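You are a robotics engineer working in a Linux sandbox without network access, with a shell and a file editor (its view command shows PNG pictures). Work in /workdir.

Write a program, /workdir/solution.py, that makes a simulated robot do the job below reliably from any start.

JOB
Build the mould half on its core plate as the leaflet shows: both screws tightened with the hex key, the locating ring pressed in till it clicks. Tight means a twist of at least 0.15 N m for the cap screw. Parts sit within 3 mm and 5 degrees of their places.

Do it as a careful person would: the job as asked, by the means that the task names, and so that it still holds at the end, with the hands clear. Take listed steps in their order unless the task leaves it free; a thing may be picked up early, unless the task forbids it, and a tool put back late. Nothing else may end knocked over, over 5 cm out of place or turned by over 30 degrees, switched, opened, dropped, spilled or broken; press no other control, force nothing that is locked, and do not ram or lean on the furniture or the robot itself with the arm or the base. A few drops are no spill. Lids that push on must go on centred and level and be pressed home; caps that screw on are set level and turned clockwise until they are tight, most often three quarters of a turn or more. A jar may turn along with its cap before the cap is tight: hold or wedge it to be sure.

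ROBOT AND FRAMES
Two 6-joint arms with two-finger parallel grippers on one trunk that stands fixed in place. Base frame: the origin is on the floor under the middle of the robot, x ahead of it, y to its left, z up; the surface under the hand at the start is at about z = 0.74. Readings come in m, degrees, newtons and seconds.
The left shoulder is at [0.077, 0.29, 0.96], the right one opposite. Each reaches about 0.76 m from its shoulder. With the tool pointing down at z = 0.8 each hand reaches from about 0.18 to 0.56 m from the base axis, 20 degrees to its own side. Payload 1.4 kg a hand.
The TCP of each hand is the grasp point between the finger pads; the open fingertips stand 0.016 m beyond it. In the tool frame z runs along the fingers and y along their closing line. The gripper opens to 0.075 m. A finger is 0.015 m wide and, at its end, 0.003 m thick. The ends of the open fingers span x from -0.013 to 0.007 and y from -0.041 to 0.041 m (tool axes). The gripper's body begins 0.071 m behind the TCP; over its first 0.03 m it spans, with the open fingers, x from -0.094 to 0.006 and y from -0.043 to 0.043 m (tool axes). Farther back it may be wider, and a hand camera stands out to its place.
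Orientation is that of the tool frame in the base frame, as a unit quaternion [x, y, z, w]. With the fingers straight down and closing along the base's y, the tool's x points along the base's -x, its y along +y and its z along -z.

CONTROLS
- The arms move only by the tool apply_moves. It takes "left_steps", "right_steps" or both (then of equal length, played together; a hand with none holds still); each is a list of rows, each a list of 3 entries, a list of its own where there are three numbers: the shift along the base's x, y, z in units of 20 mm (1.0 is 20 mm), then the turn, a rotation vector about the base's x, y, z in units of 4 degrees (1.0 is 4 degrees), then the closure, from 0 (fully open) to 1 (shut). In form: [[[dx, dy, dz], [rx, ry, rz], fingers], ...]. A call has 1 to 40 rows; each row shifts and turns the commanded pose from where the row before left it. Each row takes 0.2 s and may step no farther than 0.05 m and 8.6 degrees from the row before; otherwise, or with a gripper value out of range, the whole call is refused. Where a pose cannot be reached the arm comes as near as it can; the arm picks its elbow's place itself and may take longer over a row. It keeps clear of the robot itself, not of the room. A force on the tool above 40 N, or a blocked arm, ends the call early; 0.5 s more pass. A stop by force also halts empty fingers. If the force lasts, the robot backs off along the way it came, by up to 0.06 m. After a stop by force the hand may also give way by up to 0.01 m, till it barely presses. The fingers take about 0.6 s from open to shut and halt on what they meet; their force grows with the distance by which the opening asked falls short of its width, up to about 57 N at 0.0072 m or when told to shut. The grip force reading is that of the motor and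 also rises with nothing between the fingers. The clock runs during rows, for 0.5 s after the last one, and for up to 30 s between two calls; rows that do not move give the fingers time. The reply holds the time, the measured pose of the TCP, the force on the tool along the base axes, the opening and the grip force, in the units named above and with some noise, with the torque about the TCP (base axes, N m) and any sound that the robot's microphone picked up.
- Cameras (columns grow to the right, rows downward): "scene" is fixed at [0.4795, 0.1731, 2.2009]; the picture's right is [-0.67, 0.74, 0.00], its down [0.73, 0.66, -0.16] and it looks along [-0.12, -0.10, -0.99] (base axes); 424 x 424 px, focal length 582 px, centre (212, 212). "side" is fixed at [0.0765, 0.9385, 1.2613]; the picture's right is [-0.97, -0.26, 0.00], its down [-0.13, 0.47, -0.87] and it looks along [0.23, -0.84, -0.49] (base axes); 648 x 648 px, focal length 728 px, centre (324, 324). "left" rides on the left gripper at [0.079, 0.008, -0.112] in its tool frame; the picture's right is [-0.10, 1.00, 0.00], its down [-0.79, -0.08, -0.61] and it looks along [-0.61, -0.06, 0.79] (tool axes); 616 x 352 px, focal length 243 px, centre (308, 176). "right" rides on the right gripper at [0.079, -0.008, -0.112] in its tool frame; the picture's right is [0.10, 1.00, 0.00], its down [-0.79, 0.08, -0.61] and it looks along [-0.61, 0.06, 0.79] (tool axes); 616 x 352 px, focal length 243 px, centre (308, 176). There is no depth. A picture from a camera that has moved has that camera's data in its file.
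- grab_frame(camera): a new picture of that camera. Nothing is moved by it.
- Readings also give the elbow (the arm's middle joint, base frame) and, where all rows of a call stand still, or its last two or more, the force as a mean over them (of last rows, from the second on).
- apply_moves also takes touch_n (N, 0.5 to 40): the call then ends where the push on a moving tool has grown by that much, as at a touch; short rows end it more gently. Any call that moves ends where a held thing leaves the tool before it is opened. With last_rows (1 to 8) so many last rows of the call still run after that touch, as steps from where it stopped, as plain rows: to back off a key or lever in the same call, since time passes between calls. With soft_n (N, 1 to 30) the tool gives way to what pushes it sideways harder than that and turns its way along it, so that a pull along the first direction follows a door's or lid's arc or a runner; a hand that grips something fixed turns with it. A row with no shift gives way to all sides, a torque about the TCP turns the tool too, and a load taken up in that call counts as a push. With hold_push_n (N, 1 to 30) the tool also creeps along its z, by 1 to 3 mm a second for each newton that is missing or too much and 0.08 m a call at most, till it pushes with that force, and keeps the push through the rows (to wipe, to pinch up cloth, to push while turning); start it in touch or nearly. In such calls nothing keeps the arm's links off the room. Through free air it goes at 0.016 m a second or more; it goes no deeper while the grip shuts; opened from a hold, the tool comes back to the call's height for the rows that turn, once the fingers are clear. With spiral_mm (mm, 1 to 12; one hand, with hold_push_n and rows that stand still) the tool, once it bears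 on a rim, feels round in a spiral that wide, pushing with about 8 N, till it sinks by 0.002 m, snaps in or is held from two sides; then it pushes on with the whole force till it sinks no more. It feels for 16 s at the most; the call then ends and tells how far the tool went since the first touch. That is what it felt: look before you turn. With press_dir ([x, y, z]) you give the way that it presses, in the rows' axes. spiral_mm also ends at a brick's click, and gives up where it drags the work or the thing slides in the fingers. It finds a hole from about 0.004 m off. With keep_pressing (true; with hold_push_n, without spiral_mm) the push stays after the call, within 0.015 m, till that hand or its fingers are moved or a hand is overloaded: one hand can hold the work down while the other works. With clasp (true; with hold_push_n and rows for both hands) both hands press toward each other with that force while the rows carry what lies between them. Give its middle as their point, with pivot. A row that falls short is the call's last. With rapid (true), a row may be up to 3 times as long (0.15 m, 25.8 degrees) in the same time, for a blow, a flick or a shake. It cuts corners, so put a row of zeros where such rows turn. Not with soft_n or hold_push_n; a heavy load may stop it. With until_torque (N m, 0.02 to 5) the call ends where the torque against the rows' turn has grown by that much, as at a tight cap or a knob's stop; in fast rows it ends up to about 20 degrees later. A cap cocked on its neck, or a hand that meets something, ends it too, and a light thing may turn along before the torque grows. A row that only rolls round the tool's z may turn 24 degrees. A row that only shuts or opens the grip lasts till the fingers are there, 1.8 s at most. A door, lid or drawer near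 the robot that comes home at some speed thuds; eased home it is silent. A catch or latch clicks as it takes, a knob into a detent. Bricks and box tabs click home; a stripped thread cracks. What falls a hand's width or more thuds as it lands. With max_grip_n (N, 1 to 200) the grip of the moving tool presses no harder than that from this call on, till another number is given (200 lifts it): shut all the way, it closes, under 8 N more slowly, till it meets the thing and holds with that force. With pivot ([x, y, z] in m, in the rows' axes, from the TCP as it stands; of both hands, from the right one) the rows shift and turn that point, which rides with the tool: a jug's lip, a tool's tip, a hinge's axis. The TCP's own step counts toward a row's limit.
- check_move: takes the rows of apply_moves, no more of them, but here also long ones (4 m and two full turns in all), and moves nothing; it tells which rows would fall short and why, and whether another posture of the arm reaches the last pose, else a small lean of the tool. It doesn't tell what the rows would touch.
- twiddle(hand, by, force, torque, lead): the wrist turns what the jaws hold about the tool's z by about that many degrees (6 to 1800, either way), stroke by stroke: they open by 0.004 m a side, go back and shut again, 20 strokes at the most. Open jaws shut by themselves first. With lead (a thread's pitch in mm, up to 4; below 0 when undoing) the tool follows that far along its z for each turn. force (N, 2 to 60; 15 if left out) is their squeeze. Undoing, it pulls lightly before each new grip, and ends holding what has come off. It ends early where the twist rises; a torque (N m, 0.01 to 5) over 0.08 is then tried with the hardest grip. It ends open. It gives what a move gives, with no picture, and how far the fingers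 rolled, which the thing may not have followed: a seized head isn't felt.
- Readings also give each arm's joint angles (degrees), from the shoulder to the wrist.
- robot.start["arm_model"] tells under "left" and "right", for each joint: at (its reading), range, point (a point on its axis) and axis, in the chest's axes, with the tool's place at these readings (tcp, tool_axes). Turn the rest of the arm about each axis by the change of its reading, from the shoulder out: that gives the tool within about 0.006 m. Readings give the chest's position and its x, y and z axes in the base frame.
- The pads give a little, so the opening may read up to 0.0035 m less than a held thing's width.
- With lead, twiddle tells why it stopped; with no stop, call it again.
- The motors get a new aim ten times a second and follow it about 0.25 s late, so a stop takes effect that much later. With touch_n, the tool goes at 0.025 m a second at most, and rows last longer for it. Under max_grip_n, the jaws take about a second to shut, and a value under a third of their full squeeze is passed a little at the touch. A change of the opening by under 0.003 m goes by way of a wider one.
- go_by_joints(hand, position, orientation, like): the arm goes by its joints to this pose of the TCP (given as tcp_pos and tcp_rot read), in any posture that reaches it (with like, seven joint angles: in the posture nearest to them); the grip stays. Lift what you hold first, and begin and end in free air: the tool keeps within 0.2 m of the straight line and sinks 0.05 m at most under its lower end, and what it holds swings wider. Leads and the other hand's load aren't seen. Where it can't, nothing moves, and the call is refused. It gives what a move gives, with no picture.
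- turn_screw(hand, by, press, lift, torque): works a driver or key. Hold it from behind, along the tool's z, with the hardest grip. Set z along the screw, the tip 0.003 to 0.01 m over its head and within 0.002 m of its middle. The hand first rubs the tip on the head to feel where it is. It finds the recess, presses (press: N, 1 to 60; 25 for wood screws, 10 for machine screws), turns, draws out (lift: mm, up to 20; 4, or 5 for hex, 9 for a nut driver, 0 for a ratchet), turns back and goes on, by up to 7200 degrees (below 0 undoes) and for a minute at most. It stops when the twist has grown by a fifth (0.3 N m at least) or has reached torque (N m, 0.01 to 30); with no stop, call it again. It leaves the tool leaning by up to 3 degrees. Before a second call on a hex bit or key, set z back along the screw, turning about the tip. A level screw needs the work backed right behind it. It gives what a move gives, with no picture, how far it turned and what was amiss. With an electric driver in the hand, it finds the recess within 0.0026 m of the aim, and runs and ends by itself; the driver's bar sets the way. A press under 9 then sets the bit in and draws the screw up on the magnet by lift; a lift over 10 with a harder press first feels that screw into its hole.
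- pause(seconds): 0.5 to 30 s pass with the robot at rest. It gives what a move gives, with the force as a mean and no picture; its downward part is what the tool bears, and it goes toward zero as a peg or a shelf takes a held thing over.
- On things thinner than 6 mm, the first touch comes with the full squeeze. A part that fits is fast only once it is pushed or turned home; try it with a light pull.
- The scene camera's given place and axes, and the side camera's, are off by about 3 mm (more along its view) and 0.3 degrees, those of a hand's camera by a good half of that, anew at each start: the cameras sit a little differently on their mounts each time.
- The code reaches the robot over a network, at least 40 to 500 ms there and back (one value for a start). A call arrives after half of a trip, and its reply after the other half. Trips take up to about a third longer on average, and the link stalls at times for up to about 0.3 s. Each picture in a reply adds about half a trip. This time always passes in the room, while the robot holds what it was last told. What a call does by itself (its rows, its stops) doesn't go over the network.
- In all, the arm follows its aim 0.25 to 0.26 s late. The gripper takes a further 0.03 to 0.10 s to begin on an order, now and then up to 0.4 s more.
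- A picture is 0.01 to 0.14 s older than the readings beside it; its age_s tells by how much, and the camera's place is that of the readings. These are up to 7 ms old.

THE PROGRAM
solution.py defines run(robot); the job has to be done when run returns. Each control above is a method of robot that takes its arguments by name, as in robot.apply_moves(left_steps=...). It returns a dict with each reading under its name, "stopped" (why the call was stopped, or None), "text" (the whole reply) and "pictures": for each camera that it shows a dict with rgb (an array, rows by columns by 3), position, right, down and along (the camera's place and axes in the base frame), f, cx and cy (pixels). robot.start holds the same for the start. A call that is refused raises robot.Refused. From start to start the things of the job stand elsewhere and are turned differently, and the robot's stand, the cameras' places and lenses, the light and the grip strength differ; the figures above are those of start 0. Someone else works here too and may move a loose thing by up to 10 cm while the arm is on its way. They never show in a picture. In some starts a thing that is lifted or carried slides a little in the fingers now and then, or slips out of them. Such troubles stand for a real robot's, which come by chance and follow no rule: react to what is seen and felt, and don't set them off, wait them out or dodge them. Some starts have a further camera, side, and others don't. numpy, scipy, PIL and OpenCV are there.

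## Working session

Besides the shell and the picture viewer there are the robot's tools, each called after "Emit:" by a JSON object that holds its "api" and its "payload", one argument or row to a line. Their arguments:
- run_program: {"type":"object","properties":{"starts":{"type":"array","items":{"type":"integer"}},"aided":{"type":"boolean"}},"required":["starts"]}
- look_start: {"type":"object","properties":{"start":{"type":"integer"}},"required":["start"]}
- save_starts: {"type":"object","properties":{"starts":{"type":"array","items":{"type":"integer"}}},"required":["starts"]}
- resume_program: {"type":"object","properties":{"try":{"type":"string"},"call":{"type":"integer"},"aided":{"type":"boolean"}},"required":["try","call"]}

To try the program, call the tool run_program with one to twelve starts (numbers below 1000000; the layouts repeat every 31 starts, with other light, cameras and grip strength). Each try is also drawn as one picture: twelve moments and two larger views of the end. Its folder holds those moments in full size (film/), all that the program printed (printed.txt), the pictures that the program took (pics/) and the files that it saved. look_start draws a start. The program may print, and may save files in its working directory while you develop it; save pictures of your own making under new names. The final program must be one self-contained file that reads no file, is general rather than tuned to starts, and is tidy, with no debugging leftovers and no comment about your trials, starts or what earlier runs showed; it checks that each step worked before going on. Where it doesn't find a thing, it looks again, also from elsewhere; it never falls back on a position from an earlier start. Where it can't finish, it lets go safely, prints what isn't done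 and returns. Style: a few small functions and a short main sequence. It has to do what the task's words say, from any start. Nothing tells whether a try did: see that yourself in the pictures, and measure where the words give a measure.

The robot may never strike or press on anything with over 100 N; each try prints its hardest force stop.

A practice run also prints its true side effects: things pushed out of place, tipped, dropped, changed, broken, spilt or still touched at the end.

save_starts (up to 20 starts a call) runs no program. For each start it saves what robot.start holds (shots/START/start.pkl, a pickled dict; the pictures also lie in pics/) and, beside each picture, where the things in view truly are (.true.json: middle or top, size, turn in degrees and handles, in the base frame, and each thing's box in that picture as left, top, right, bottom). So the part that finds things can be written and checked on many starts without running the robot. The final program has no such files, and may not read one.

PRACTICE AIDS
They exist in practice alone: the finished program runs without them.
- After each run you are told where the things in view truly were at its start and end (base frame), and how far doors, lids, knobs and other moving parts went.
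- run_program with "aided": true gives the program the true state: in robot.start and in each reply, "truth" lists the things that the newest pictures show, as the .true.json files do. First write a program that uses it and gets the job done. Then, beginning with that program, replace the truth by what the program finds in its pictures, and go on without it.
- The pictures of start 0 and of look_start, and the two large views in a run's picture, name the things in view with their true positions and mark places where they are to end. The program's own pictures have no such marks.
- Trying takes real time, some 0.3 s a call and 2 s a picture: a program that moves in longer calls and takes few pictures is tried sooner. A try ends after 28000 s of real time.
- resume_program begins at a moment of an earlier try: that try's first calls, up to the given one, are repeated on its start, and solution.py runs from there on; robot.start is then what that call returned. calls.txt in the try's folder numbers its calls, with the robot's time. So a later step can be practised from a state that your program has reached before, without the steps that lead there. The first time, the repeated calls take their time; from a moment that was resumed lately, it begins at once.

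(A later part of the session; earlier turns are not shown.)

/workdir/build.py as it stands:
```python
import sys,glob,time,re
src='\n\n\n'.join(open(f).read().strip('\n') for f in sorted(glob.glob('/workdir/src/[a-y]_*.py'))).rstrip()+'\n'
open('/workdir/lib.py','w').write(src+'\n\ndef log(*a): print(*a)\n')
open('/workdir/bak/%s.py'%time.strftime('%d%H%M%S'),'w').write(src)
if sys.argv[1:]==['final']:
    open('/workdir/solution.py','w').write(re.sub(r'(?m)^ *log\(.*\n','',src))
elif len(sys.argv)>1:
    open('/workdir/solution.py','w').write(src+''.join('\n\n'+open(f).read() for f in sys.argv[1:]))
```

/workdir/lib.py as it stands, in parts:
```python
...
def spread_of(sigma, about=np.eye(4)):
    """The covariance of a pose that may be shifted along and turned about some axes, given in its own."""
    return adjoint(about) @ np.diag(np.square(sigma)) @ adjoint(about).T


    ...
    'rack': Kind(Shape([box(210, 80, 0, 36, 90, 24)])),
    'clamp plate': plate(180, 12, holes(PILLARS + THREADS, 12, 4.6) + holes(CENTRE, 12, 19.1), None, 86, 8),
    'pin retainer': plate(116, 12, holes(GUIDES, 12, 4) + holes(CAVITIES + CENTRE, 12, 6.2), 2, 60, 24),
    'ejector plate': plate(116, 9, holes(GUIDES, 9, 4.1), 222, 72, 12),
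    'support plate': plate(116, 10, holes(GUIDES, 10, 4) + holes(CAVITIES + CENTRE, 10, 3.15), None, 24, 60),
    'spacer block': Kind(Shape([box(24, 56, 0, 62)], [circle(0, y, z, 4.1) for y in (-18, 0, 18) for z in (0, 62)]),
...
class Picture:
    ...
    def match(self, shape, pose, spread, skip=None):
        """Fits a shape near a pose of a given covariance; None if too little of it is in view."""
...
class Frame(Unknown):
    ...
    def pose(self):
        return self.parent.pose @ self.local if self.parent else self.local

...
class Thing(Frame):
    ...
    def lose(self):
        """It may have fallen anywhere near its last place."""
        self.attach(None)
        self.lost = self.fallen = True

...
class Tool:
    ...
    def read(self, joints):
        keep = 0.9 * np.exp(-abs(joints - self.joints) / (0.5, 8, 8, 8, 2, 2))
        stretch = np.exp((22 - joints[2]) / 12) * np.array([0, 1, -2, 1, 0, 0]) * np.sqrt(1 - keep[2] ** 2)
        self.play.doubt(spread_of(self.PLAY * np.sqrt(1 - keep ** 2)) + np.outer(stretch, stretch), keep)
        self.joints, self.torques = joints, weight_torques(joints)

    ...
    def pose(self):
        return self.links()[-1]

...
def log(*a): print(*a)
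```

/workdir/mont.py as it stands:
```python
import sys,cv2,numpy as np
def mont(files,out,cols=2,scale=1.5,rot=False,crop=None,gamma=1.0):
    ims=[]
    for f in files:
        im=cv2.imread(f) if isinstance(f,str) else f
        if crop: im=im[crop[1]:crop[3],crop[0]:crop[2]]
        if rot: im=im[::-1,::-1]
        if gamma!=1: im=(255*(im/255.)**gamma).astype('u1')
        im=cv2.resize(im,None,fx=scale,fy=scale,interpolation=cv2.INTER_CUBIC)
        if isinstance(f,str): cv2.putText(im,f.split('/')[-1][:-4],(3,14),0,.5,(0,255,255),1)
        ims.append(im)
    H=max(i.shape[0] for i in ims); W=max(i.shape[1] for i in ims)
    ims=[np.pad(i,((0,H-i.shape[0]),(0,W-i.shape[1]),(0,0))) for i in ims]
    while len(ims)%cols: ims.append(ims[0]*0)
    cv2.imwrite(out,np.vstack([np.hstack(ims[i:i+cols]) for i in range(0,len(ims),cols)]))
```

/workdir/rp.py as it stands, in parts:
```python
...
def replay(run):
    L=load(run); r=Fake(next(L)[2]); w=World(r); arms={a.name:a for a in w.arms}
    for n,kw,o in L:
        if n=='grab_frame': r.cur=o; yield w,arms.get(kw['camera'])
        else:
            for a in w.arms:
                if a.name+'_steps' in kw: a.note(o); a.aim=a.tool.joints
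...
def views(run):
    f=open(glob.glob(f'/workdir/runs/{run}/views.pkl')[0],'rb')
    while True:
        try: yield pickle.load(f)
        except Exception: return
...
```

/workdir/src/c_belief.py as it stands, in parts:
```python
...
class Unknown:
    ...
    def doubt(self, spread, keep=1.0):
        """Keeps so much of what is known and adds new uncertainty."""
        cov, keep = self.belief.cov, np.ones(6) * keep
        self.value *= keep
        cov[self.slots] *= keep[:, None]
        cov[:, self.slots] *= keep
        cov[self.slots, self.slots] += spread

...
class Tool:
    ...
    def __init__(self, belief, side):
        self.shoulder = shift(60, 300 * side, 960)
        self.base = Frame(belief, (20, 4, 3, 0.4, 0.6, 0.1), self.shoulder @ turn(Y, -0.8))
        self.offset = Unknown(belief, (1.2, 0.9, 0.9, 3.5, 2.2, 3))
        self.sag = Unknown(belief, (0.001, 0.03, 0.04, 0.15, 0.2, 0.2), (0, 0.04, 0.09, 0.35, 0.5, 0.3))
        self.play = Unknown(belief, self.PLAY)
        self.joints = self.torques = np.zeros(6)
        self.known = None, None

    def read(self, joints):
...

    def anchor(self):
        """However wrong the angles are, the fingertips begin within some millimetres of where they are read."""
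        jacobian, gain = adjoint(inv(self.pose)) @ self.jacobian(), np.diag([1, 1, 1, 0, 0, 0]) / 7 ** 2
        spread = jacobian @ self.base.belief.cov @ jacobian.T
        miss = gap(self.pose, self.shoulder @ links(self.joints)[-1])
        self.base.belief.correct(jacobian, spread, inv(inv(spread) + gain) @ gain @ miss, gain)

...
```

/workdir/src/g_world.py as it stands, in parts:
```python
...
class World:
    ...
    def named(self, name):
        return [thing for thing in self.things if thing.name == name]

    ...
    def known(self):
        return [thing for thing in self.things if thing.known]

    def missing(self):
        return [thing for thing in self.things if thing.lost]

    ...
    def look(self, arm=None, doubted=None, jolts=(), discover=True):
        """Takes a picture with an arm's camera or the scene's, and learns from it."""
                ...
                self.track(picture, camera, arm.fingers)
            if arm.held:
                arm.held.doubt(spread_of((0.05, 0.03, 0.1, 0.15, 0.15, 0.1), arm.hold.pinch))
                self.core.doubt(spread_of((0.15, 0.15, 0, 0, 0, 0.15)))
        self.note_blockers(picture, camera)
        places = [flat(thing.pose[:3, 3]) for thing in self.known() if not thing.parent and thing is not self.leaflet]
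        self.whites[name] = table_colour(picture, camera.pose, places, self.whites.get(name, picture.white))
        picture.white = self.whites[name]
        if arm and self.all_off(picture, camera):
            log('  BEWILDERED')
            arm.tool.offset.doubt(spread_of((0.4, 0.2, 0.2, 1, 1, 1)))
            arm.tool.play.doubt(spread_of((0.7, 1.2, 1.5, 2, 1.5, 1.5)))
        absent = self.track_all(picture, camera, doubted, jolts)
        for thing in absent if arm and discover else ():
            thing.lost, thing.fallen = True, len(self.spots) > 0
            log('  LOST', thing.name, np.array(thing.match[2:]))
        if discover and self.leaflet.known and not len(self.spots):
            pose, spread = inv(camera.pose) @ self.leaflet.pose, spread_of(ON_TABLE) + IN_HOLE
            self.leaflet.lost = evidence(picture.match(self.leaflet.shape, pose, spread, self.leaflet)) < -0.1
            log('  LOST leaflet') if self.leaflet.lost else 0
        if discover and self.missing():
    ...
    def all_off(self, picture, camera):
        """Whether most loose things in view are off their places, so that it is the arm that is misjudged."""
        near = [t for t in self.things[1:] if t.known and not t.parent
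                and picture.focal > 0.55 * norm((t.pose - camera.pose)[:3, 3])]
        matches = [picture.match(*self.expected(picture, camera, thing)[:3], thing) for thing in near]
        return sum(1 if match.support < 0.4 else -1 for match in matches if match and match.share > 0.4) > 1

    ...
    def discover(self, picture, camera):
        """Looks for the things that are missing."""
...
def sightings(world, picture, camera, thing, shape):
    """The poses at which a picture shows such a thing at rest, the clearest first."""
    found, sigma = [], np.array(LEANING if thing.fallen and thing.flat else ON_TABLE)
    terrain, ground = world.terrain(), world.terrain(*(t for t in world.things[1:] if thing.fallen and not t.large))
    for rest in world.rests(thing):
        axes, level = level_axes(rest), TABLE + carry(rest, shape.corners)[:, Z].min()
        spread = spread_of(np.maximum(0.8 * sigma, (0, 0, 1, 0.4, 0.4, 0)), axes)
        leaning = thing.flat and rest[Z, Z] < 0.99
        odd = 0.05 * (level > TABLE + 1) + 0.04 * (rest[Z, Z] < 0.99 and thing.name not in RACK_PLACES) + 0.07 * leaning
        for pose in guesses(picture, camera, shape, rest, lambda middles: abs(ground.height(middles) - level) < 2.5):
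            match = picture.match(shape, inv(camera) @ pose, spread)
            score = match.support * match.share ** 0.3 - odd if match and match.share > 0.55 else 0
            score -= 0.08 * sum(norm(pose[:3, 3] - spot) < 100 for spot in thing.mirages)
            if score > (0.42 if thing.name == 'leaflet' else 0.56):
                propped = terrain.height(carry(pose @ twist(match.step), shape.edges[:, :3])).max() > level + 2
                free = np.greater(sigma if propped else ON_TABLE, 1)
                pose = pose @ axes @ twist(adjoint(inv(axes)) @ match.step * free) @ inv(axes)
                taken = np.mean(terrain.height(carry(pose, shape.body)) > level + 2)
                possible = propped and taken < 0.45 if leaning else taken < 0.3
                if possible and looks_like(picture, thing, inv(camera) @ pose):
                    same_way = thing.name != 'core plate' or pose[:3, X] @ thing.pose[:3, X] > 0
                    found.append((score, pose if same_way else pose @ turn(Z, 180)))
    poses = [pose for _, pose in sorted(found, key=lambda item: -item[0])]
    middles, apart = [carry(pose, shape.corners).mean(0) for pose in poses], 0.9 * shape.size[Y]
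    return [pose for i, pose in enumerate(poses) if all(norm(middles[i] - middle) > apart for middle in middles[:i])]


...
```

View /workdir/v/a.png

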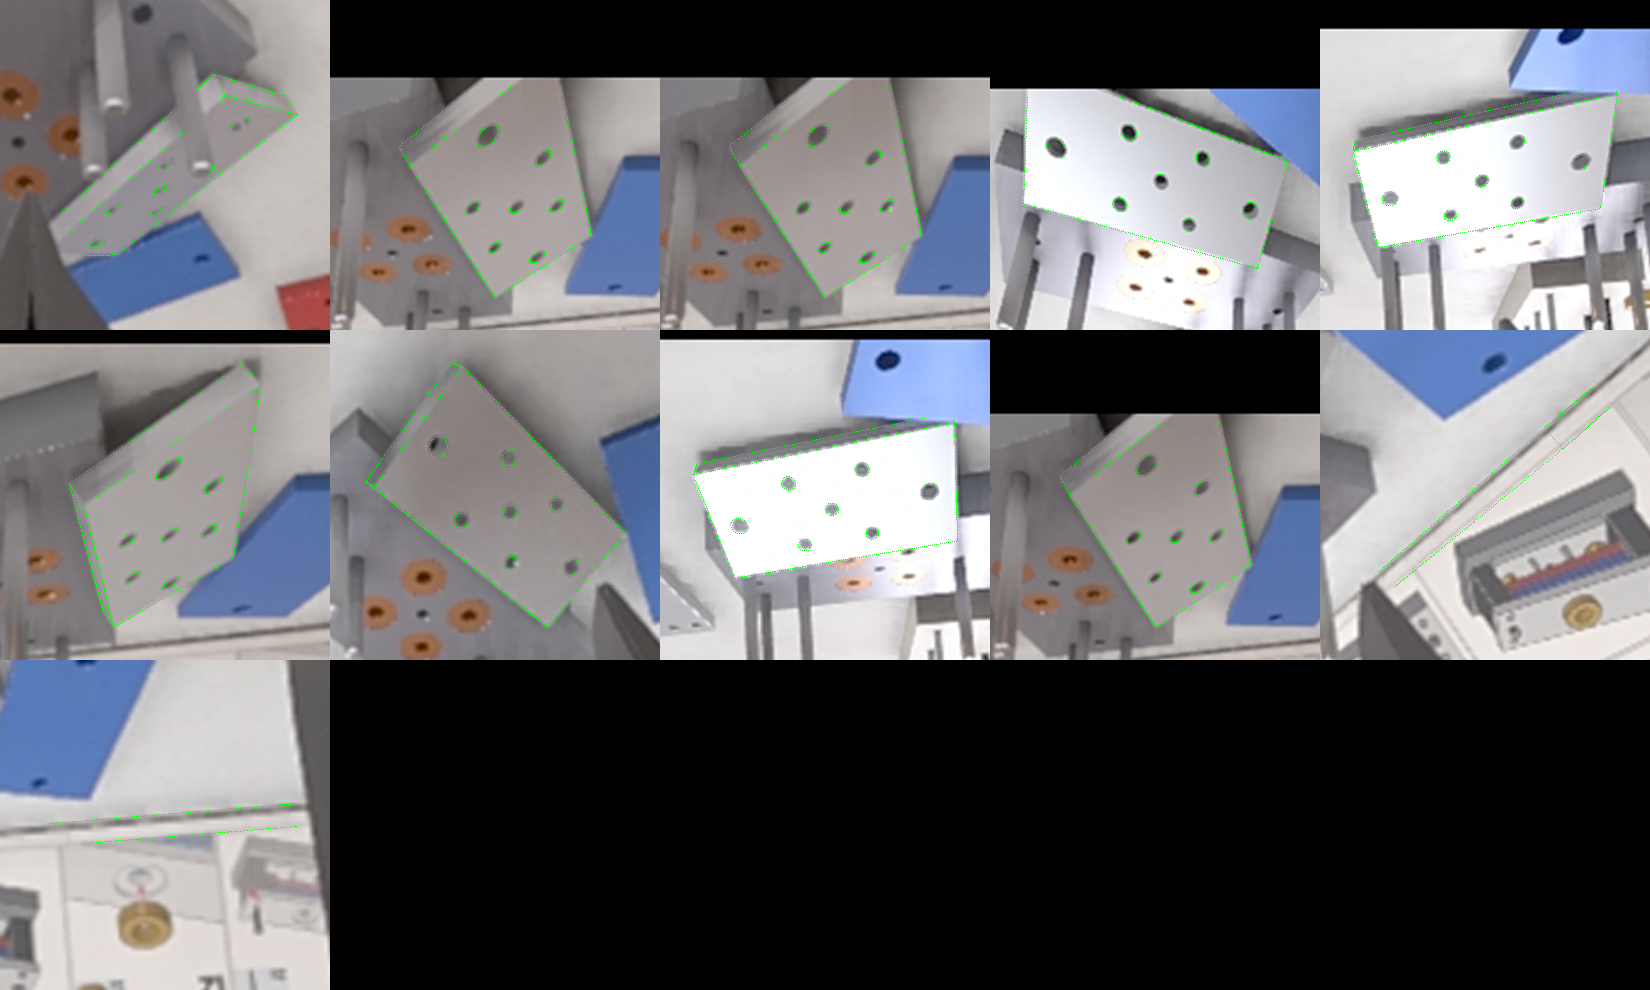

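```bash
cd /workdir && nproc && python - <<'E'
def sub(f,a,b):
    s=open('src/'+f).read(); assert s.count(a)==1,(f,a,s.count(a)); open('src/'+f,'w').write(s.replace(a,b))
g='g_world.py'
sub(g,'''                possible = propped and taken < 0.45 if leaning else taken < 0.3
''','''                eye = (inv(pose) @ camera)[:3, 3]
                possible = propped and taken < 0.45 and eye[Z] > 0.3 * norm(eye) if leaning else taken < 0.3
''')
E
python build.py; ls runs/*/rec.pkl | wc -l
cat > t30.py <<'E'
from rp import *
import copy
for run in sys.argv[1:]:
    L=[]; lib.log=lambda *a:L.append((i,a[0].strip())); res=[]; k=0
    for i,(w,arm) in enumerate(replay(run)):
        if i==1:
            for t in w.known(): t.lost=bool(t.match and t.match.share<.85 and not t.parent)
        if arm and arm.opening<70 or i>18: break
        p=w.look(arm)
        if arm and i>5 and i%2 and not w.missing():
            t=w.named(('support plate','clamp plate','support plate','pin retainer','ejector plate')[k%5])[0]; k+=1
            keep=w.belief.cov.copy(),[(u,u.value.copy(),getattr(u,'local',None)) for u in w.belief.unknowns]; was=t.pose; seen=t.seen
            t.lose(); p.fields={}; p.unexplained[:]=1; w.discover(p,arm.camera)
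            res.append(('-' if not seen else 'miss') if t.lost else 'ok' if norm((t.pose-was)[:3,3])<6 and t.pose[2,2]>.995 else 'FALSE %s %.0f tilt %.0f %s'%(t.name,norm((t.pose-was)[:3,3]),np.degrees(np.arccos(min(1,t.pose[2,2]))),np.array(t.match[2:4])))
            t.lost=t.fallen=False; w.belief.cov=keep[0]
            for u,v,l in keep[1]: u.value=v; u.local=l
    print(run,[l for l in L if l[1] in('BEWILDERED','LOST')],' '.join(res),flush=True)
E
R=$(ls runs/0{19,2[0-5],27,32}*/rec.pkl runs/016_start7[67]/rec.pkl runs/015_start12/rec.pkl 2>/dev/null | cut -d/ -f2 | while read r; do grep -q "STEP 1 " runs/$r/out.txt && echo $r; done); echo $R | wc -w; time (echo $R | tr ' ' '\n' | tail -36 | timeout 400 xargs -P $(nproc) -n 3 python t30.py | cut -c1-200)
```

```text
2
117
17
019_start103 [] 
015_start12 [(12, 'BEWILDERED'), (14, 'BEWILDERED')] - miss - - - ok
019_start105 [(12, 'BEWILDERED'), (13, 'BEWILDERED')] - ok - - - -
016_start76 [(4, 'BEWILDERED')] 
019_start111 [] ok - -
016_start77 [(13, 'BEWILDERED')] - ok ok ok
019_start113 [] miss - ok -
019_start97 [] ok - - -
019_start116 [] 
019_start99 [] - - ok -
019_start93 [] 
027_start131 [] - - miss -
027_start136 [] 
027_start144 [] 
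027_start148 [] 
027_start147 [] 
032_start170 [(14, 'BEWILDERED'), (15, 'LOST'), (16, 'BEWILDERED')] - miss - - -
real	1m26.649s
user	2m37.423s
sys	0m2.277s
```

```bash
cd /workdir && cat > t31.py <<'E'
from rp import *
for run in sys.argv[1:]:
    lib.log=lambda *a:print('     ',*a) if i>9 else 0
    for i,(w,arm) in enumerate(replay(run)):
        if i==1:
            for t in w.known(): t.lost=bool(t.match and t.match.share<.85 and not t.parent)
        if i>18: break
        p=w.look(arm)
        if arm and i>10: print(i,arm.name[0],arm.tool.joints.round(),'off',arm.tool.offset.value,'play',arm.tool.play.value,[(t.name[:6],t.seen,*np.round(t.match[2:],1)) for t in w.known() if t.match and t.seen is not None and not t.parent][:3])
E
python t31.py 032_start170 019_start105 015_start12 | cut -c1-260
```

```text
11 r [36. 53. 50. 86. 29. 97.] off [-0.29 -0.2  -0.97 -5.12  0.33  2.59] play [-0.09 -0.11  0.09 -0.19 -0.02 -0.01] [('core p', True, 0.8, 0.8, 9.8), ('rack', True, 0.7, 0.4, 0.9), ('clamp ', True, 0.9, 0.4, 2.9)]
12 r [ 53.  -6. 127.  35.  34.  44.] off [-0.3  -0.54 -0.88 -5.05  0.3   2.59] play [-0.11  0.01  0.01  0.02 -0.01  0.  ] [('core p', True, 0.8, 1.0, 3.3), ('rack', True, 0.9, 0.9, 2.9), ('clamp ', True, 1.0, 0.2, 1.0)]
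13 r [ -4.  -1. 122.  40. -39. -56.] off [-0.21 -0.51 -0.98 -4.84  0.41  2.58] play [ 0.05  0.01  0.   -0.01  0.    0.01] [('core p', True, 0.8, 0.9, 0.8), ('clamp ', True, 0.8, 0.6, 0.7), ('core i', True, 0.8, 1.0, 1.4)]
        BEWILDERED
14 r [26. 55. 34. 88. -1. -5.] off [-0.22 -0.53 -1.01 -4.98  0.41  2.61] play [-0.05 -0.78  0.09 -0.79 -0.01  0.06] [('core p', True, 0.8, 0.9, 0.3), ('pin re', True, 0.8, 1.0, 3.5), ('suppor', True, 0.8, 1.0, 1.0)]
        jolt support plate [10.14  7.03  3.97  0.21 -0.14 -0.58] [0.19 0.78]
        LOST core plate [ 0.24  0.95 17.13]
        found core plate  [461.9  -85.87 740.04] 1.0 [ 0.7   0.96 17.75]
15 r [37. 32. 73. 71. -2. -6.] off [-0.34  0.85 -0.1  -2.14 -0.24  3.58] play [-0.02 -0.05  0.02 -0.27  0.35 -0.5 ] [('core p', True, 0.7, 1.0, 17.7), ('rack', True, 0.7, 0.2, 43.8), ('suppor', True, 0.8, 0.7, 11.1)]
        BEWILDERED
16 r [ 5. 34. 65. 70. -0. -4.] off [-0.25  0.78 -0.06 -2.58 -0.06  3.1 ] play [ 0.34 -0.78 -1.78 -1.89  0.55 -0.21] [('core p', True, 0.8, 0.8, 3.4), ('rack', True, 0.7, 0.5, 13.4), ('core i', True, 0.9, 1.0, 1.6)]
17 r [ 11.  18. 119.  39.  -1.  -3.] off [-0.01 -0.47 -1.04 -4.81  0.41  2.7 ] play [ 0.03 -0.   -0.02 -0.01  0.01  0.07] [('core p', True, 0.8, 0.5, 37.8), ('rack', True, 0.9, 0.6, 36.1), ('clamp ', True, 0.7, 1.0, 9.5)]
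18 r [ 12.  22. 124.  29.  -1.  -3.] off [ 0.04 -0.11 -0.61 -5.49  0.31  2.79] play [-0.02 -0.03 -0.01  0.05  0.03  0.03] [('core p', True, 0.9, 0.3, 0.8), ('rack', True, 0.9, 0.5, 18.8), ('clamp ', True, 0.7, 1.0, 6.2)]
11 r [ 18.  20.  98.  35. -35. -42.] off [ 0.01  0.29  0.09 -4.32  1.66  0.47] play [-0.   -0.    0.    0.03 -0.01 -0.  ] [('core p', True, 0.7, 0.9, 0.4), ('clamp ', True, 0.6, 0.7, 4.5)]
        BEWILDERED
12 r [38. 69. 14. 88. -3. -2.] off [-0.08 -0.09  0.77 -5.22  1.67  0.33] play [ -0.04   1.5  -10.22   1.85   0.03   0.08] [('core p', True, 0.8, 0.9, 9.0), ('rack', True, 0.7, 0.3, 18.2), ('clamp ', True, 0.4, 0.4, 1.3)]
        LOST core plate [0.14 1.   3.2 ]
        LOST clamp plate [0.07 1.   3.22]
13 r [ 26.  38.  64.  67. -23. -39.] off [-0.32 -0.13  0.67 -6.38  3.38 -0.56] play [-0.03  0.02 -0.02  0.15  0.01 -0.  ] []
        BEWILDERED
        found core plate  [508.58  66.41 740.  ] 1.0 [0.74 0.83 0.43]
        found clamp plate  [397.07  73.41 740.  ] 1.0 [0.53 0.75 0.33]
14 r [38. 34. 71. 72. -2. -2.] off [-0.42 -0.14  0.67 -5.95  2.75 -0.51] play [ 0.01  0.07 -0.15  1.72 -1.26  0.33] [('core p', True, 0.7, 0.8, 0.4), ('rack', True, 0.9, 0.7, 2.5), ('clamp ', True, 0.5, 0.7, 0.3)]
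15 r [ 6. 33. 69. 69. -1.  0.] off [ 0.   -0.04  0.73 -5.38  2.41 -0.07] play [ 0.03  0.05 -0.18  0.64 -0.29 -0.  ] [('rack', True, 0.8, 0.9, 4.3), ('locati', True, 0.8, 1.0, 3.5), ('core i', True, 0.8, 1.0, 3.5)]
16 r [-27.  32.  70.  69.  -0.   2.] off [ 0.17 -0.16  0.51 -5.03  2.07  0.27] play [-0.01 -0.06  0.08  0.18 -0.12  0.  ] [('core i', True, 0.9, 1.0, 3.9), ('core i', True, 0.8, 1.0, 19.1)]
17 r [-61.  28.  76.  67.   0.   3.] off [ 0.17 -0.16  0.51 -5.03  2.08  0.26] play [-0.   -0.03  0.03  0.11 -0.07  0.  ] []
18 r [-61.   9. 102.  72.  -1.   4.] off [ 0.18 -0.16  0.5  -5.02  2.08  0.26] play [-0.   -0.    0.    0.04 -0.04  0.  ] []
11 r [ 17.  20.  97.  35. -36. -43.] off [ 0.5   0.31  0.2  -4.48  1.56  0.72] play [-0.02  0.01  0.02  0.06 -0.02  0.01] [('core p', True, 0.8, 0.9, 2.6), ('clamp ', True, 0.8, 0.7, 2.2)]
        BEWILDERED
12 r [37. 67. 16. 87. -3. -2.] off [ 0.49  0.09  0.39 -4.96  1.53  0.7 ] play [-0.08 -0.49 -5.87  0.09 -0.07 -0.01] [('core p', True, 0.9, 0.9, 6.9), ('rack', True, 0.8, 0.3, 12.7), ('clamp ', True, 0.7, 0.4, 8.5)]
13 r [ 26.  44.  53.  72. -22. -39.] off [ 0.6   0.97  0.98 -3.04  1.81  0.5 ] play [ 0.01 -0.05  0.   -0.2   0.   -0.  ] [('core p', True, 0.8, 1.0, 26.6), ('rack', True, 0.9, 0.2, 2.9), ('clamp ', True, 0.8, 1.0, 1.0)]
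        BEWILDERED
14 r [36. 34. 70. 66. -7. -3.] off [ 0.51  1.02  0.93 -3.28  1.75  0.49] play [-0.17 -0.59 -1.06 -0.76 -0.09  0.01] [('core p', True, 0.8, 0.9, 0.9), ('rack', True, 0.9, 0.6, 10.0), ('clamp ', True, 0.8, 1.0, 0.6)]
15 r [ 3. 35. 68. 67. -6. -1.] off [ 0.4   0.71  0.78 -5.18  1.89  0.54] play [-0.   -0.42 -0.36  0.61 -0.16  0.01] [('rack', True, 0.9, 0.9, 9.8), ('locati', True, 0.9, 1.0, 11.0), ('core i', True, 0.9, 1.0, 10.2)]
16 l [18. 53. 55. 82. -2. 18.] off [-0.72  0.16  0.13 -0.1  -1.87 -0.11] play [ 0.03 -0.01 -0.   -0.07 -0.01  0.01] [('pin re', True, 0.7, 0.6, 3.7), ('ejecto', True, 0.8, 0.8, 1.7), ('suppor', True, 1.0, 1.0, 4.0)]
17 l [18. 55. 61. 75. -2. 17.] off [-0.71  0.25  0.13 -0.15 -1.88 -0.07] play [ 0.04  0.03 -0.01 -0.06 -0.03  0.01] [('pin re', True, 0.7, 0.6, 0.8), ('ejecto', True, 0.7, 0.4, 1.7), ('suppor', True, 1.0, 1.0, 4.2)]
        LOST spacer block [0.05 0.92 0.13]
18 l [18. 57. 60. 74. -2. 17.] off [-0.73  0.28  0.07 -0.13 -1.89 -0.07] play [ 0.02  0.07 -0.03 -0.1  -0.01 -0.05] [('pin re', True, 0.8, 0.5, 9.2), ('ejecto', True, 0.7, 0.3, 2.9), ('suppor', True, 1.0, 0.9, 7.7)]
```

```bash
cd /workdir && python - <<'E'
def sub(f,a,b):
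    s=open('src/'+f).read(); assert s.count(a)==1,(f,a,s.count(a)); open('src/'+f,'w').write(s.replace(a,b))
g='g_world.py'
sub(g,'''        if arm and self.all_off(picture, camera):
            log('  BEWILDERED')
            arm.tool.offset.doubt(spread_of((0.4, 0.2, 0.2, 1, 1, 1)))
            arm.tool.play.doubt(spread_of((0.7, 1.2, 1.5, 2, 1.5, 1.5)))
''','''        if arm:
            arm.tool.review(self.all_off(picture, camera))
            log('  BEWILDERED') if arm.tool.misjudged else 0
''')
sub('c_belief.py','''        self.known = None, None
''','''        self.known, self.misjudged = (None, None), False
''')
sub('c_belief.py','''    def anchor(self):''','''    def review(self, misjudged):
        """A pose that is misjudged once is put down to the posture; twice in a row, to the joints' offsets."""
        if misjudged and self.misjudged:
            self.offset.doubt(spread_of((1, 0.5, 0.5, 2.5, 2.5, 2.5)))
        elif misjudged:
            self.play.doubt(spread_of((0.3, 0.4, 3, 0.8, 0.6, 0.6)))
        self.misjudged = misjudged

    def anchor(self):''')
E
python build.py; python t31.py 032_start170 019_start105 015_start12 016_start77| cut -c1-230 | grep -v "^1[78]" & python t26.py 031_start170 68 | sed -n '/^37 /,$p' | cut -c1-200 > /tmp/a170; sed 's/i>10/i>1/; s/i>9/i>1/; s/i>18/i>9/' t31.py > t32.py; python t32.py 016_start76 | cut -c1-230 >> /tmp/a170; wait; cat /tmp/a170
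```

```text
11 r [36. 53. 50. 86. 29. 97.] off [-0.29 -0.2  -0.97 -5.12  0.33  2.59] play [-0.09 -0.11  0.09 -0.19 -0.02 -0.01] [('core p', True, 0.8, 0.8, 9.8), ('rack', True, 0.7, 0.4, 0.9), ('clamp ', True, 0.9, 0.4, 2.9)]
12 r [ 53.  -6. 127.  35.  34.  44.] off [-0.3  -0.54 -0.88 -5.05  0.3   2.59] play [-0.11  0.01  0.01  0.02 -0.01  0.  ] [('core p', True, 0.8, 1.0, 3.3), ('rack', True, 0.9, 0.9, 2.9), ('clamp ', True, 1.0, 0.2, 1.0)]
13 r [ -4.  -1. 122.  40. -39. -56.] off [-0.21 -0.51 -0.98 -4.84  0.41  2.58] play [ 0.05  0.01  0.   -0.01  0.    0.01] [('core p', True, 0.8, 0.9, 0.8), ('clamp ', True, 0.8, 0.6, 0.7), ('core i', True, 0.8, 1.0, 1.4)]
        BEWILDERED
14 r [26. 55. 34. 88. -1. -5.] off [-0.2  -0.52 -1.09 -4.73  0.42  2.59] play [-0.07 -0.43 -0.62 -0.56 -0.02  0.08] [('core p', True, 0.8, 0.8, 0.3), ('pin re', True, 0.8, 1.0, 4.7), ('suppor', True, 0.8, 1.0, 0.9)]
        BEWILDERED
15 r [37. 32. 73. 71. -2. -6.] off [-0.43  0.48  1.3  -3.48  0.38  2.38] play [-0.   -0.02  0.01 -0.05 -0.04  0.03] [('core p', True, 0.7, 0.9, 21.4), ('rack', True, 1.0, 0.2, 2.3), ('clamp ', True, 0.8, 0.6, 13.9)]
        BEWILDERED
16 r [ 5. 34. 65. 70. -0. -4.] off [ 0.07 -0.42 -0.59 -5.39  0.44  2.8 ] play [ 0.01 -0.01 -0.01 -0.03 -0.02  0.01] [('core p', True, 0.8, 0.8, 12.7), ('rack', True, 0.7, 0.5, 5.1), ('core i', True, 0.8, 1.0, 1.5)]
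11 r [ 18.  20.  98.  35. -35. -42.] off [ 0.01  0.29  0.08 -4.31  1.66  0.48] play [-0.   -0.    0.    0.03 -0.01 -0.  ] [('core p', True, 0.7, 0.9, 0.4), ('clamp ', True, 0.6, 0.7, 4.5)]
        BEWILDERED
12 r [38. 69. 14. 88. -3. -2.] off [ 0.19 -0.1   0.84 -4.77  1.62  0.74] play [-0.11  0.81 -8.69  0.46 -0.24 -0.1 ] [('core p', True, 0.8, 0.9, 8.1), ('rack', True, 0.6, 0.3, 3.7), ('clamp ', True, 0.6, 0.4, 3.8)]
        BEWILDERED
13 r [ 26.  38.  64.  67. -23. -39.] off [-0.03  1.37  2.94 -2.68  1.76  0.22] play [-0.    0.01  0.01  0.02  0.   -0.  ] [('core p', True, 0.7, 0.9, 16.5), ('rack', True, 0.9, 0.3, 9.9), ('clamp ', True, 0.6, 1.0, 4.4)]
        BEWILDERED
14 r [38. 34. 71. 72. -2. -2.] off [ 0.01  0.16  0.56 -4.51  1.81  0.55] play [ 0.    0.   -0.    0.01 -0.    0.  ] [('core p', True, 0.7, 0.7, 14.1), ('rack', True, 0.9, 0.8, 15.5), ('clamp ', True, 0.7, 0.8, 5.0)]
15 r [ 6. 33. 69. 69. -1.  0.] off [ 0.12 -0.06  0.61 -4.7   1.87  0.5 ] play [ 0.07  0.   -0.01 -0.01  0.04 -0.06] [('rack', True, 0.8, 0.9, 6.9), ('locati', True, 0.8, 1.0, 5.3), ('core i', True, 0.8, 1.0, 3.6)]
16 r [-27.  32.  70.  69.  -0.   2.] off [ 0.11 -0.04  0.53 -4.71  1.83  0.49] play [-0.02 -0.   -0.01 -0.01  0.02 -0.03] [('core i', True, 0.8, 1.0, 2.7), ('core i', True, 0.8, 1.0, 3.2)]
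11 r [ 17.  20.  97.  35. -36. -43.] off [ 0.5   0.32  0.2  -4.48  1.56  0.71] play [-0.02  0.01  0.02  0.06 -0.02  0.02] [('core p', True, 0.8, 0.9, 2.6), ('clamp ', True, 0.8, 0.7, 2.2)]
        BEWILDERED
12 r [37. 67. 16. 87. -3. -2.] off [ 0.54  0.19  0.45 -4.62  1.56  0.74] play [-0.16  0.91 -8.72  1.08 -0.25  0.03] [('core p', True, 0.9, 0.9, 5.3), ('rack', True, 0.7, 0.3, 5.8), ('clamp ', True, 0.8, 0.4, 8.0)]
        BEWILDERED
13 r [ 26.  44.  53.  72. -22. -39.] off [ 0.62  0.81  1.12 -3.39  1.71  0.5 ] play [ 0.    0.03 -0.04  0.12  0.   -0.  ] [('core p', True, 0.8, 1.0, 4.6), ('rack', True, 0.9, 0.2, 3.1), ('clamp ', True, 0.7, 1.0, 0.5)]
        BEWILDERED
14 r [36. 34. 70. 66. -7. -3.] off [ 0.41  0.19  0.21 -4.31  1.65  0.56] play [-0.    0.01 -0.01  0.06 -0.    0.  ] [('core p', True, 0.8, 0.9, 3.6), ('rack', True, 0.9, 0.6, 13.8), ('clamp ', True, 0.8, 1.0, 1.0)]
15 r [ 3. 35. 68. 67. -6. -1.] off [ 0.38 -0.11  0.58 -4.63  1.87  0.5 ] play [ 0.02  0.01  0.    0.04  0.02 -0.02] [('rack', True, 0.9, 0.9, 7.8), ('locati', True, 0.9, 1.0, 13.3), ('core i', True, 0.9, 1.0, 7.1)]
16 l [18. 53. 55. 82. -2. 18.] off [-0.71  0.2   0.1  -0.1  -1.87 -0.11] play [ 0.02 -0.01 -0.   -0.07 -0.02  0.02] [('pin re', True, 0.7, 0.6, 3.8), ('ejecto', True, 0.9, 0.7, 2.4), ('suppor', True, 1.0, 1.0, 4.4)]
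        LOST spacer block [0.06 0.96 0.7 ]
11 r [ 54.  -4. 126.  36.  35.  45.] off [-0.67 -0.32 -1.06 -4.85  0.47  2.61] play [-0.1   0.01  0.02  0.03 -0.01  0.02] [('core p', True, 0.8, 1.0, 4.7), ('clamp ', True, 1.0, 0.2, 0.6), ('suppor', True, 0.8, 1.0, 1.3)]
12 r [ -3.  -2. 123.  38. -39. -53.] off [-0.66 -0.44 -1.16 -4.69  0.5   2.58] play [-0.01  0.01  0.   -0.02  0.01 -0.  ] [('core p', True, 0.8, 0.9, 1.0), ('clamp ', True, 0.8, 0.6, 0.5), ('core i', True, 0.8, 1.0, 1.4)]
        BEWILDERED
13 r [26. 58. 31. 89. -2. -4.] off [-0.65 -0.41 -1.12 -4.72  0.49  2.58] play [ 0.01 -0.04 -2.93 -0.22  0.01  0.1 ] [('core p', True, 0.9, 0.8, 1.3), ('pin re', True, 0.8, 1.0, 4.0), ('suppor', True, 0.9, 1.0, 0.7)]
14 r [  0.  28. 109.  53. -21. -89.] off [-0.63 -0.38 -0.97 -4.91  0.49  2.61] play [ 0.05 -0.01  0.    0.05  0.03 -0.02] [('core p', True, 0.9, 0.2, 0.7), ('rack', True, 0.8, 0.4, 2.8), ('clamp ', True, 0.6, 0.7, 2.7)]
15 r [  0.  31. 110.  43. -21. -89.] off [-0.62 -0.31 -0.86 -5.08  0.47  2.64] play [ 0.01 -0.02 -0.    0.07  0.02 -0.  ] [('core p', True, 1.0, 0.2, 0.2), ('rack', True, 0.8, 0.4, 2.8), ('clamp ', True, 0.6, 0.3, 0.8)]
16 r [ -0.  31. 111.  42. -21. -89.] off [-0.61 -0.32 -0.89 -5.1   0.47  2.65] play [ 0.03 -0.04 -0.01  0.06  0.01  0.01] [('rack', True, 0.9, 0.4, 2.3), ('clamp ', True, 0.6, 0.3, 0.1), ('core i', True, 0.8, 1.0, 1.3)]
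        LOST core insert [0.06 1.   0.05]
37 75 q [ -4.  -0. 121.  40. -39. -56.] off [-0.17 -0.26 -1.26 -4.64  0.5   2.65] play [ 0.01 -0.   -0.03] base [-28.13   5.22  -4.     0.08  -0.57] sag [0.05 0.06 0.24] core [461.72 -87.86] True
[39]   BEWILDERED
39 75 q [26. 58. 31. 89. -2. -5.] off [-0.17 -0.28 -1.26 -4.6   0.49  2.64] play [ 0.68 -7.52  0.23] base [-27.87   5.26  -4.41   0.11  -0.61] sag [0.06 0.06 0.22] core [461.72 -87.83] True
42 36 q [ 12.  17. 127.  38.  -0.  -2.] off [-0.13 -0.11 -0.57 -5.41  0.47  2.63] play [-0.01  0.    0.05] base [-28.09   5.07  -0.23  -0.02  -0.46] sag [0.04 0.06 0.07] core [461.66 -87.79] None
44 36 q [ 11.  23. 126.  24.  -2.  -4.] off [-0.1  -0.05 -0.51 -5.59  0.46  2.64] play [-0.03 -0.01  0.01] base [-27.67   4.6    0.84  -0.06  -0.45] sag [0.04 0.08 0.03] core [461.94 -88.01] True
47 36 q [ 12.  23. 125.  27.  -1.  -4.] off [-0.09 -0.01 -0.47 -5.64  0.46  2.64] play [-0.03 -0.    0.03] base [-27.51   4.57   1.17  -0.06  -0.46] sag [0.03 0.07 0.02] core [462.13 -88.03] True
[51]   LOST core insert [0.07 1.   0.1 ]
51 21 q [ 12.  22. 124.  29.  -1.  -4.] off [-0.11 -0.   -0.47 -5.66  0.45  2.64] play [-0.04 -0.01  0.05] base [-27.55   4.61   1.35  -0.07  -0.46] sag [0.03 0.08 0.02] core [462.15 -88.06] True
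55 21 q [ 23.  56.  60.  59.  -3. -14.] off [-0.08  0.06 -0.46 -5.65  0.46  2.65] play [-0.04  0.03  0.05] base [-27.57   4.39   1.23  -0.05  -0.51] sag [0.03 0.08 0.  ] core [462.07 -88.08] True
58 21 q [23. 48. 78. 49. -1. -4.] off [-0.09 -0.05 -0.44 -5.6   0.46  2.63] play [-0.01 -0.03 -0.08] base [-27.41   4.62   0.96  -0.06  -0.48] sag [0.03 0.07 0.03] core [462.09 -88.1 ] True
61 21 q [24. 50. 78. 47. -1. -4.] off [-0.08 -0.05 -0.43 -5.62  0.46  2.63] play [-0.01 -0.02 -0.02] base [-27.43   4.59   1.04  -0.04  -0.47] sag [0.03 0.07 0.02] core [462.07 -88.09] True
63 21 q [24. 50. 78. 47. -2. -4.] off [-0.08 -0.06 -0.44 -5.61  0.46  2.63] play [-0.03 -0.03 -0.02] base [-27.43   4.63   1.01  -0.03  -0.46] sag [0.03 0.07 0.03] core [462.08 -88.09] True
66 21 q [24. 50. 78. 48. -2. -4.] off [-0.09 -0.08 -0.44 -5.61  0.46  2.63] play [-0.01 -0.03 -0.04] base [-27.44   4.69   0.99  -0.03  -0.44] sag [0.03 0.07 0.03] core [462.1 -88.1] True
68 21 q [24. 50. 78. 48. -2. -4.] off [-0.09 -0.08 -0.45 -5.61  0.46  2.63] play [-0.03 -0.03 -0.03] base [-27.46   4.72   1.01  -0.02  -0.44] sag [0.03 0.08 0.03] core [462.1  -88.11] True
2 l [-49.  32.  78.  40.   0.  -0.] off [-1.03 -0.34 -0.06 -6.16 -0.04  0.4 ] play [-0.05 -0.   -0.   -0.    0.   -0.  ] [('core p', True, 0.8, 0.8, 22.6), ('rack', True, 0.8, 0.9, 4.2), ('clamp ', True, 1.0, 0.2, 1.5)]
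3 l [-67.  61.  36.  78. -43. -74.] off [-0.37  0.02 -0.78 -5.53  0.67  1.01] play [-0.03 -0.15  0.31 -0.12 -0.   -0.  ] [('core p', True, 0.8, 0.9, 5.7), ('rack', True, 0.9, 0.8, 12.0), ('ejecto', True, 0.7, 1.0, 4.9)]
        BEWILDERED
        jolt rack [-4.49  3.36 -0.56 -0.04  0.07 -0.56] [0.48 0.74]
4 l [-26.  69.  25.  83.  44.  79.] off [ 0.2   0.57 -1.99 -4.99  0.64  1.55] play [-0.09 -1.4  -4.24 -1.07 -0.06  0.64] [('core p', True, 0.9, 0.9, 15.8), ('rack', True, 0.7, 0.8, 2.4), ('clamp ', True, 0.8, 0.9, 18.5)]
5 r [ -8.  23. 102.  56. -45. -92.] off [-2.   -0.    0.52  2.06 -2.05  0.54] play [-0.02 -0.    0.    0.   -0.    0.  ] [('core p', True, 0.8, 0.9, 5.6), ('rack', True, 0.8, 0.3, 22.9), ('clamp ', True, 0.8, 0.7, 12.9)]
8 l [-46.  40.  69.  53.   2.   0.] off [ 0.13  0.59 -2.82 -4.12  0.75  1.22] play [-0.    0.01  0.03  0.08  0.01 -0.03] [('core p', True, 0.9, 0.9, 6.8), ('rack', True, 0.8, 0.5, 8.5), ('clamp ', True, 0.9, 0.6, 8.6)]
9 l [-44.   4. 120.  17.   3.   1.] off [ 0.17  0.63 -2.17 -4.93  0.61  1.28] play [-0.03 -0.    0.02  0.07  0.05 -0.09] [('core p', True, 0.8, 1.0, 7.3), ('rack', True, 0.8, 0.8, 8.4), ('clamp ', True, 0.8, 0.5, 6.2)]
```

```bash
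cd /workdir && python - <<'E'
def sub(f,a,b):
    s=open('src/'+f).read(); assert s.count(a)==1,(f,a,s.count(a)); open('src/'+f,'w').write(s.replace(a,b))
g='g_world.py'
sub(g,'''        if arm:
            arm.tool.review(self.all_off(picture, camera))
            log('  BEWILDERED') if arm.tool.misjudged else 0
''','''        if arm and not arm.tool.trusts(self.all_off(picture, camera)):
            log('  BEWILDERED')
            for thing in self.things:
                thing.seen = None
            return picture
''')
sub('c_belief.py','(None, None), False','(None, None), 0')
s=open('src/c_belief.py').read(); a=s.index('    def review'); b=s.index('    def anchor')
open('src/c_belief.py','w').write(s[:a]+'''    def trusts(self, all_off):
        """Whether to learn from a picture: one in which all is off is passed over, unless that keeps happening."""
        self.misjudged = self.misjudged + 1 if all_off else 0
        if self.misjudged > 2:
            self.offset.doubt(spread_of((1, 0.5, 0.5, 2.5, 2.5, 2.5)))
        return self.misjudged not in (1, 2)

'''+s[b:])
E
python build.py; python t31.py 032_start170 019_start105 015_start12 | cut -c1-200 | grep -v "^1[178]" & python - > /tmp/a170 <<'E'
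from rp import *
tot=0
for f in sorted(glob.glob('runs/0[12]*/views.pkl')):
    run=f.split('/')[1]; hits=[]
    if run<'016': continue
    for v in views(run):
        if not v[1]: continue
        tot+=1
        M=[t for t in v[4] if t[0]!='leaflet' and not t[2] and t[5] is None and t[4] and 243>.55*norm(t[1][:3,3]) and t[4][1]>.4]
        if sum(1 if t[4][0]<.4 else -1 for t in M)>1: hits.append(v[0])
    if hits: print(run,hits)
print('hand views',tot)
E
python t32.py 016_start76 | cut -c1-200 >> /tmp/a170; wait; cat /tmp/a170
```

```text
12 r [ 53.  -6. 127.  35.  34.  44.] off [-0.3  -0.54 -0.88 -5.05  0.3   2.59] play [-0.11  0.01  0.01  0.02 -0.01  0.  ] [('core p', True, 0.8, 1.0, 3.3), ('rack', True, 0.9, 0.9, 2.9), ('clamp ', Tr
13 r [ -4.  -1. 122.  40. -39. -56.] off [-0.21 -0.51 -0.98 -4.84  0.41  2.58] play [ 0.05  0.01  0.   -0.01  0.    0.01] [('core p', True, 0.8, 0.9, 0.8), ('clamp ', True, 0.8, 0.6, 0.7), ('core i', 
        BEWILDERED
14 r [26. 55. 34. 88. -1. -5.] off [-0.21 -0.51 -0.97 -4.84  0.42  2.58] play [ 0.  0.  0. -0.  0.  0.] []
        BEWILDERED
15 r [37. 32. 73. 71. -2. -6.] off [-0.2  -0.5  -0.97 -4.83  0.42  2.59] play [ 0.  0.  0. -0.  0.  0.] []
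16 r [ 5. 34. 65. 70. -0. -4.] off [-0.1  -0.23 -0.59 -5.33  0.42  2.64] play [ 0.1   0.01 -0.02 -0.07 -0.02  0.03] [('core p', True, 0.8, 0.8, 5.0), ('rack', True, 0.7, 0.5, 3.0), ('core i', True, 0.
        BEWILDERED
12 r [38. 69. 14. 88. -3. -2.] off [ 0.02  0.31  0.1  -4.33  1.66  0.45] play [-0. -0.  0.  0. -0. -0.] []
        BEWILDERED
13 r [ 26.  38.  64.  67. -23. -39.] off [ 0.03  0.35  0.11 -4.35  1.65  0.44] play [-0. -0.  0.  0. -0. -0.] []
14 r [38. 34. 71. 72. -2. -2.] off [ 0.14  0.    0.15 -4.1   1.68  0.48] play [-0.04 -0.03 -0.01  0.03  0.02 -0.  ] [('core p', True, 0.7, 0.8, 0.8), ('rack', True, 0.9, 0.8, 5.7), ('clamp ', True, 0.
15 r [ 6. 33. 69. 69. -1.  0.] off [ 0.18 -0.12 -0.03 -4.09  1.72  0.43] play [ 0.09 -0.02 -0.01  0.01  0.05 -0.06] [('rack', True, 0.8, 0.9, 4.0), ('locati', True, 0.8, 1.0, 5.4), ('core i', True, 0.
16 r [-27.  32.  70.  69.  -0.   2.] off [ 0.16 -0.11 -0.1  -4.08  1.7   0.4 ] play [ 0.01 -0.01 -0.01  0.    0.03 -0.03] [('core i', True, 0.9, 1.0, 2.4), ('core i', True, 0.9, 1.0, 1.7)]
        BEWILDERED
12 r [37. 67. 16. 87. -3. -2.] off [ 0.51  0.33  0.2  -4.48  1.55  0.72] play [-0.  0.  0.  0. -0.  0.] []
        BEWILDERED
13 r [ 26.  44.  53.  72. -22. -39.] off [ 0.52  0.33  0.2  -4.48  1.55  0.71] play [-0.  0.  0.  0. -0.  0.] []
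14 r [36. 34. 70. 66. -7. -3.] off [ 0.66  0.09  0.18 -4.23  1.63  0.77] play [-0.07 -0.02 -0.01  0.04  0.04 -0.03] [('core p', True, 0.8, 0.9, 1.4), ('rack', True, 0.9, 0.6, 21.8), ('clamp ', True, 0
15 r [ 3. 35. 68. 67. -6. -1.] off [ 0.47  0.16 -0.1  -4.1   1.73  0.49] play [-0.03 -0.01  0.01  0.01  0.07 -0.02] [('rack', True, 0.9, 0.9, 8.1), ('locati', True, 0.9, 1.0, 13.4), ('core i', True, 0
16 l [18. 53. 55. 82. -2. 18.] off [-0.7   0.21  0.09 -0.1  -1.88 -0.09] play [ 0.01 -0.01 -0.01 -0.07 -0.02  0.03] [('pin re', True, 0.7, 0.6, 3.6), ('ejecto', True, 0.8, 0.7, 4.0), ('suppor', True, 
        LOST spacer block [0.04 0.95 0.14]
hand views 13110
2 l [-49.  32.  78.  40.   0.  -0.] off [-1.03 -0.34 -0.06 -6.16 -0.04  0.4 ] play [-0.05 -0.   -0.   -0.    0.   -0.  ] [('core p', True, 0.8, 0.8, 22.6), ('rack', True, 0.8, 0.9, 4.2), ('clamp ', Tr
3 l [-67.  61.  36.  78. -43. -74.] off [-0.37  0.02 -0.78 -5.53  0.67  1.01] play [-0.03 -0.15  0.31 -0.12 -0.   -0.  ] [('core p', True, 0.8, 0.9, 5.7), ('rack', True, 0.9, 0.8, 12.0), ('ejecto', Tr
        BEWILDERED
4 l [-26.  69.  25.  83.  44.  79.] off [-0.35  0.03 -0.8  -5.53  0.66  1.05] play [-0.   -0.03  0.04 -0.03 -0.   -0.  ] []
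5 r [ -8.  23. 102.  56. -45. -92.] off [-1.29  0.18  0.22  0.94 -1.74  2.06] play [-0.01  0.    0.    0.   -0.    0.  ] [('core p', True, 0.8, 0.9, 5.4), ('rack', True, 0.8, 0.3, 0.2), ('clamp ', Tru
8 l [-46.  40.  69.  53.   2.   0.] off [-0.34  0.06 -0.62 -5.63  0.66  0.93] play [-0.    0.    0.03  0.07 -0.    0.01] [('core p', True, 0.9, 0.9, 4.4), ('rack', True, 0.8, 0.5, 2.9), ('clamp ', Tru
9 l [-44.   4. 120.  17.   3.   1.] off [-0.37  0.07 -0.14 -6.26  0.52  0.98] play [-0.02 -0.    0.01  0.02  0.02 -0.04] [('core p', True, 0.8, 1.0, 2.4), ('rack', True, 0.8, 0.8, 3.7), ('clamp ', Tru
```

```bash
cd /workdir && python build.py final; python lint.py; awk 'length>120' solution.py; grep -n "log(" solution.py; wc -l solution.py; cat sm.sh; cat sm2.sh; cat build.py
```

```text
long guesses 27
long tighten 28
long look 28
store only []
blank3 0 False False
2022 solution.py
python build.py; (python smoke.py $(seq 0 15) > /tmp/s1 2>&1 & python smoke.py $(seq 16 30) > /tmp/s2 2>&1; wait); cat /tmp/s1 /tmp/s2 | grep -v "^[0-9]* \[\] calls.*\] \[\] False" | cut -c1-200 | head -30; cat /tmp/s1 /tmp/s2 | wc -l
cat /tmp/s1 /tmp/s2 | sed "s/'//g; s/ \[\]//g; s/ False//" | sed -E 's/(\.[0-9])[0-9]+/\1/g'| cut -c1-170
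import sys,glob,time,re
src='\n\n\n'.join(open(f).read().strip('\n') for f in sorted(glob.glob('/workdir/src/[a-y]_*.py'))).rstrip()+'\n'
open('/workdir/lib.py','w').write(src+'\n\ndef log(*a): print(*a)\n')
open('/workdir/bak/%s.py'%time.strftime('%d%H%M%S'),'w').write(src)
if sys.argv[1:]==['final']:
    open('/workdir/solution.py','w').write(re.sub(r'(?m)^ *log\(.*\n','',src))
elif len(sys.argv)>1:
    open('/workdir/solution.py','w').write(src+''.join('\n\n'+open(f).read() for f in sys.argv[1:]))
```

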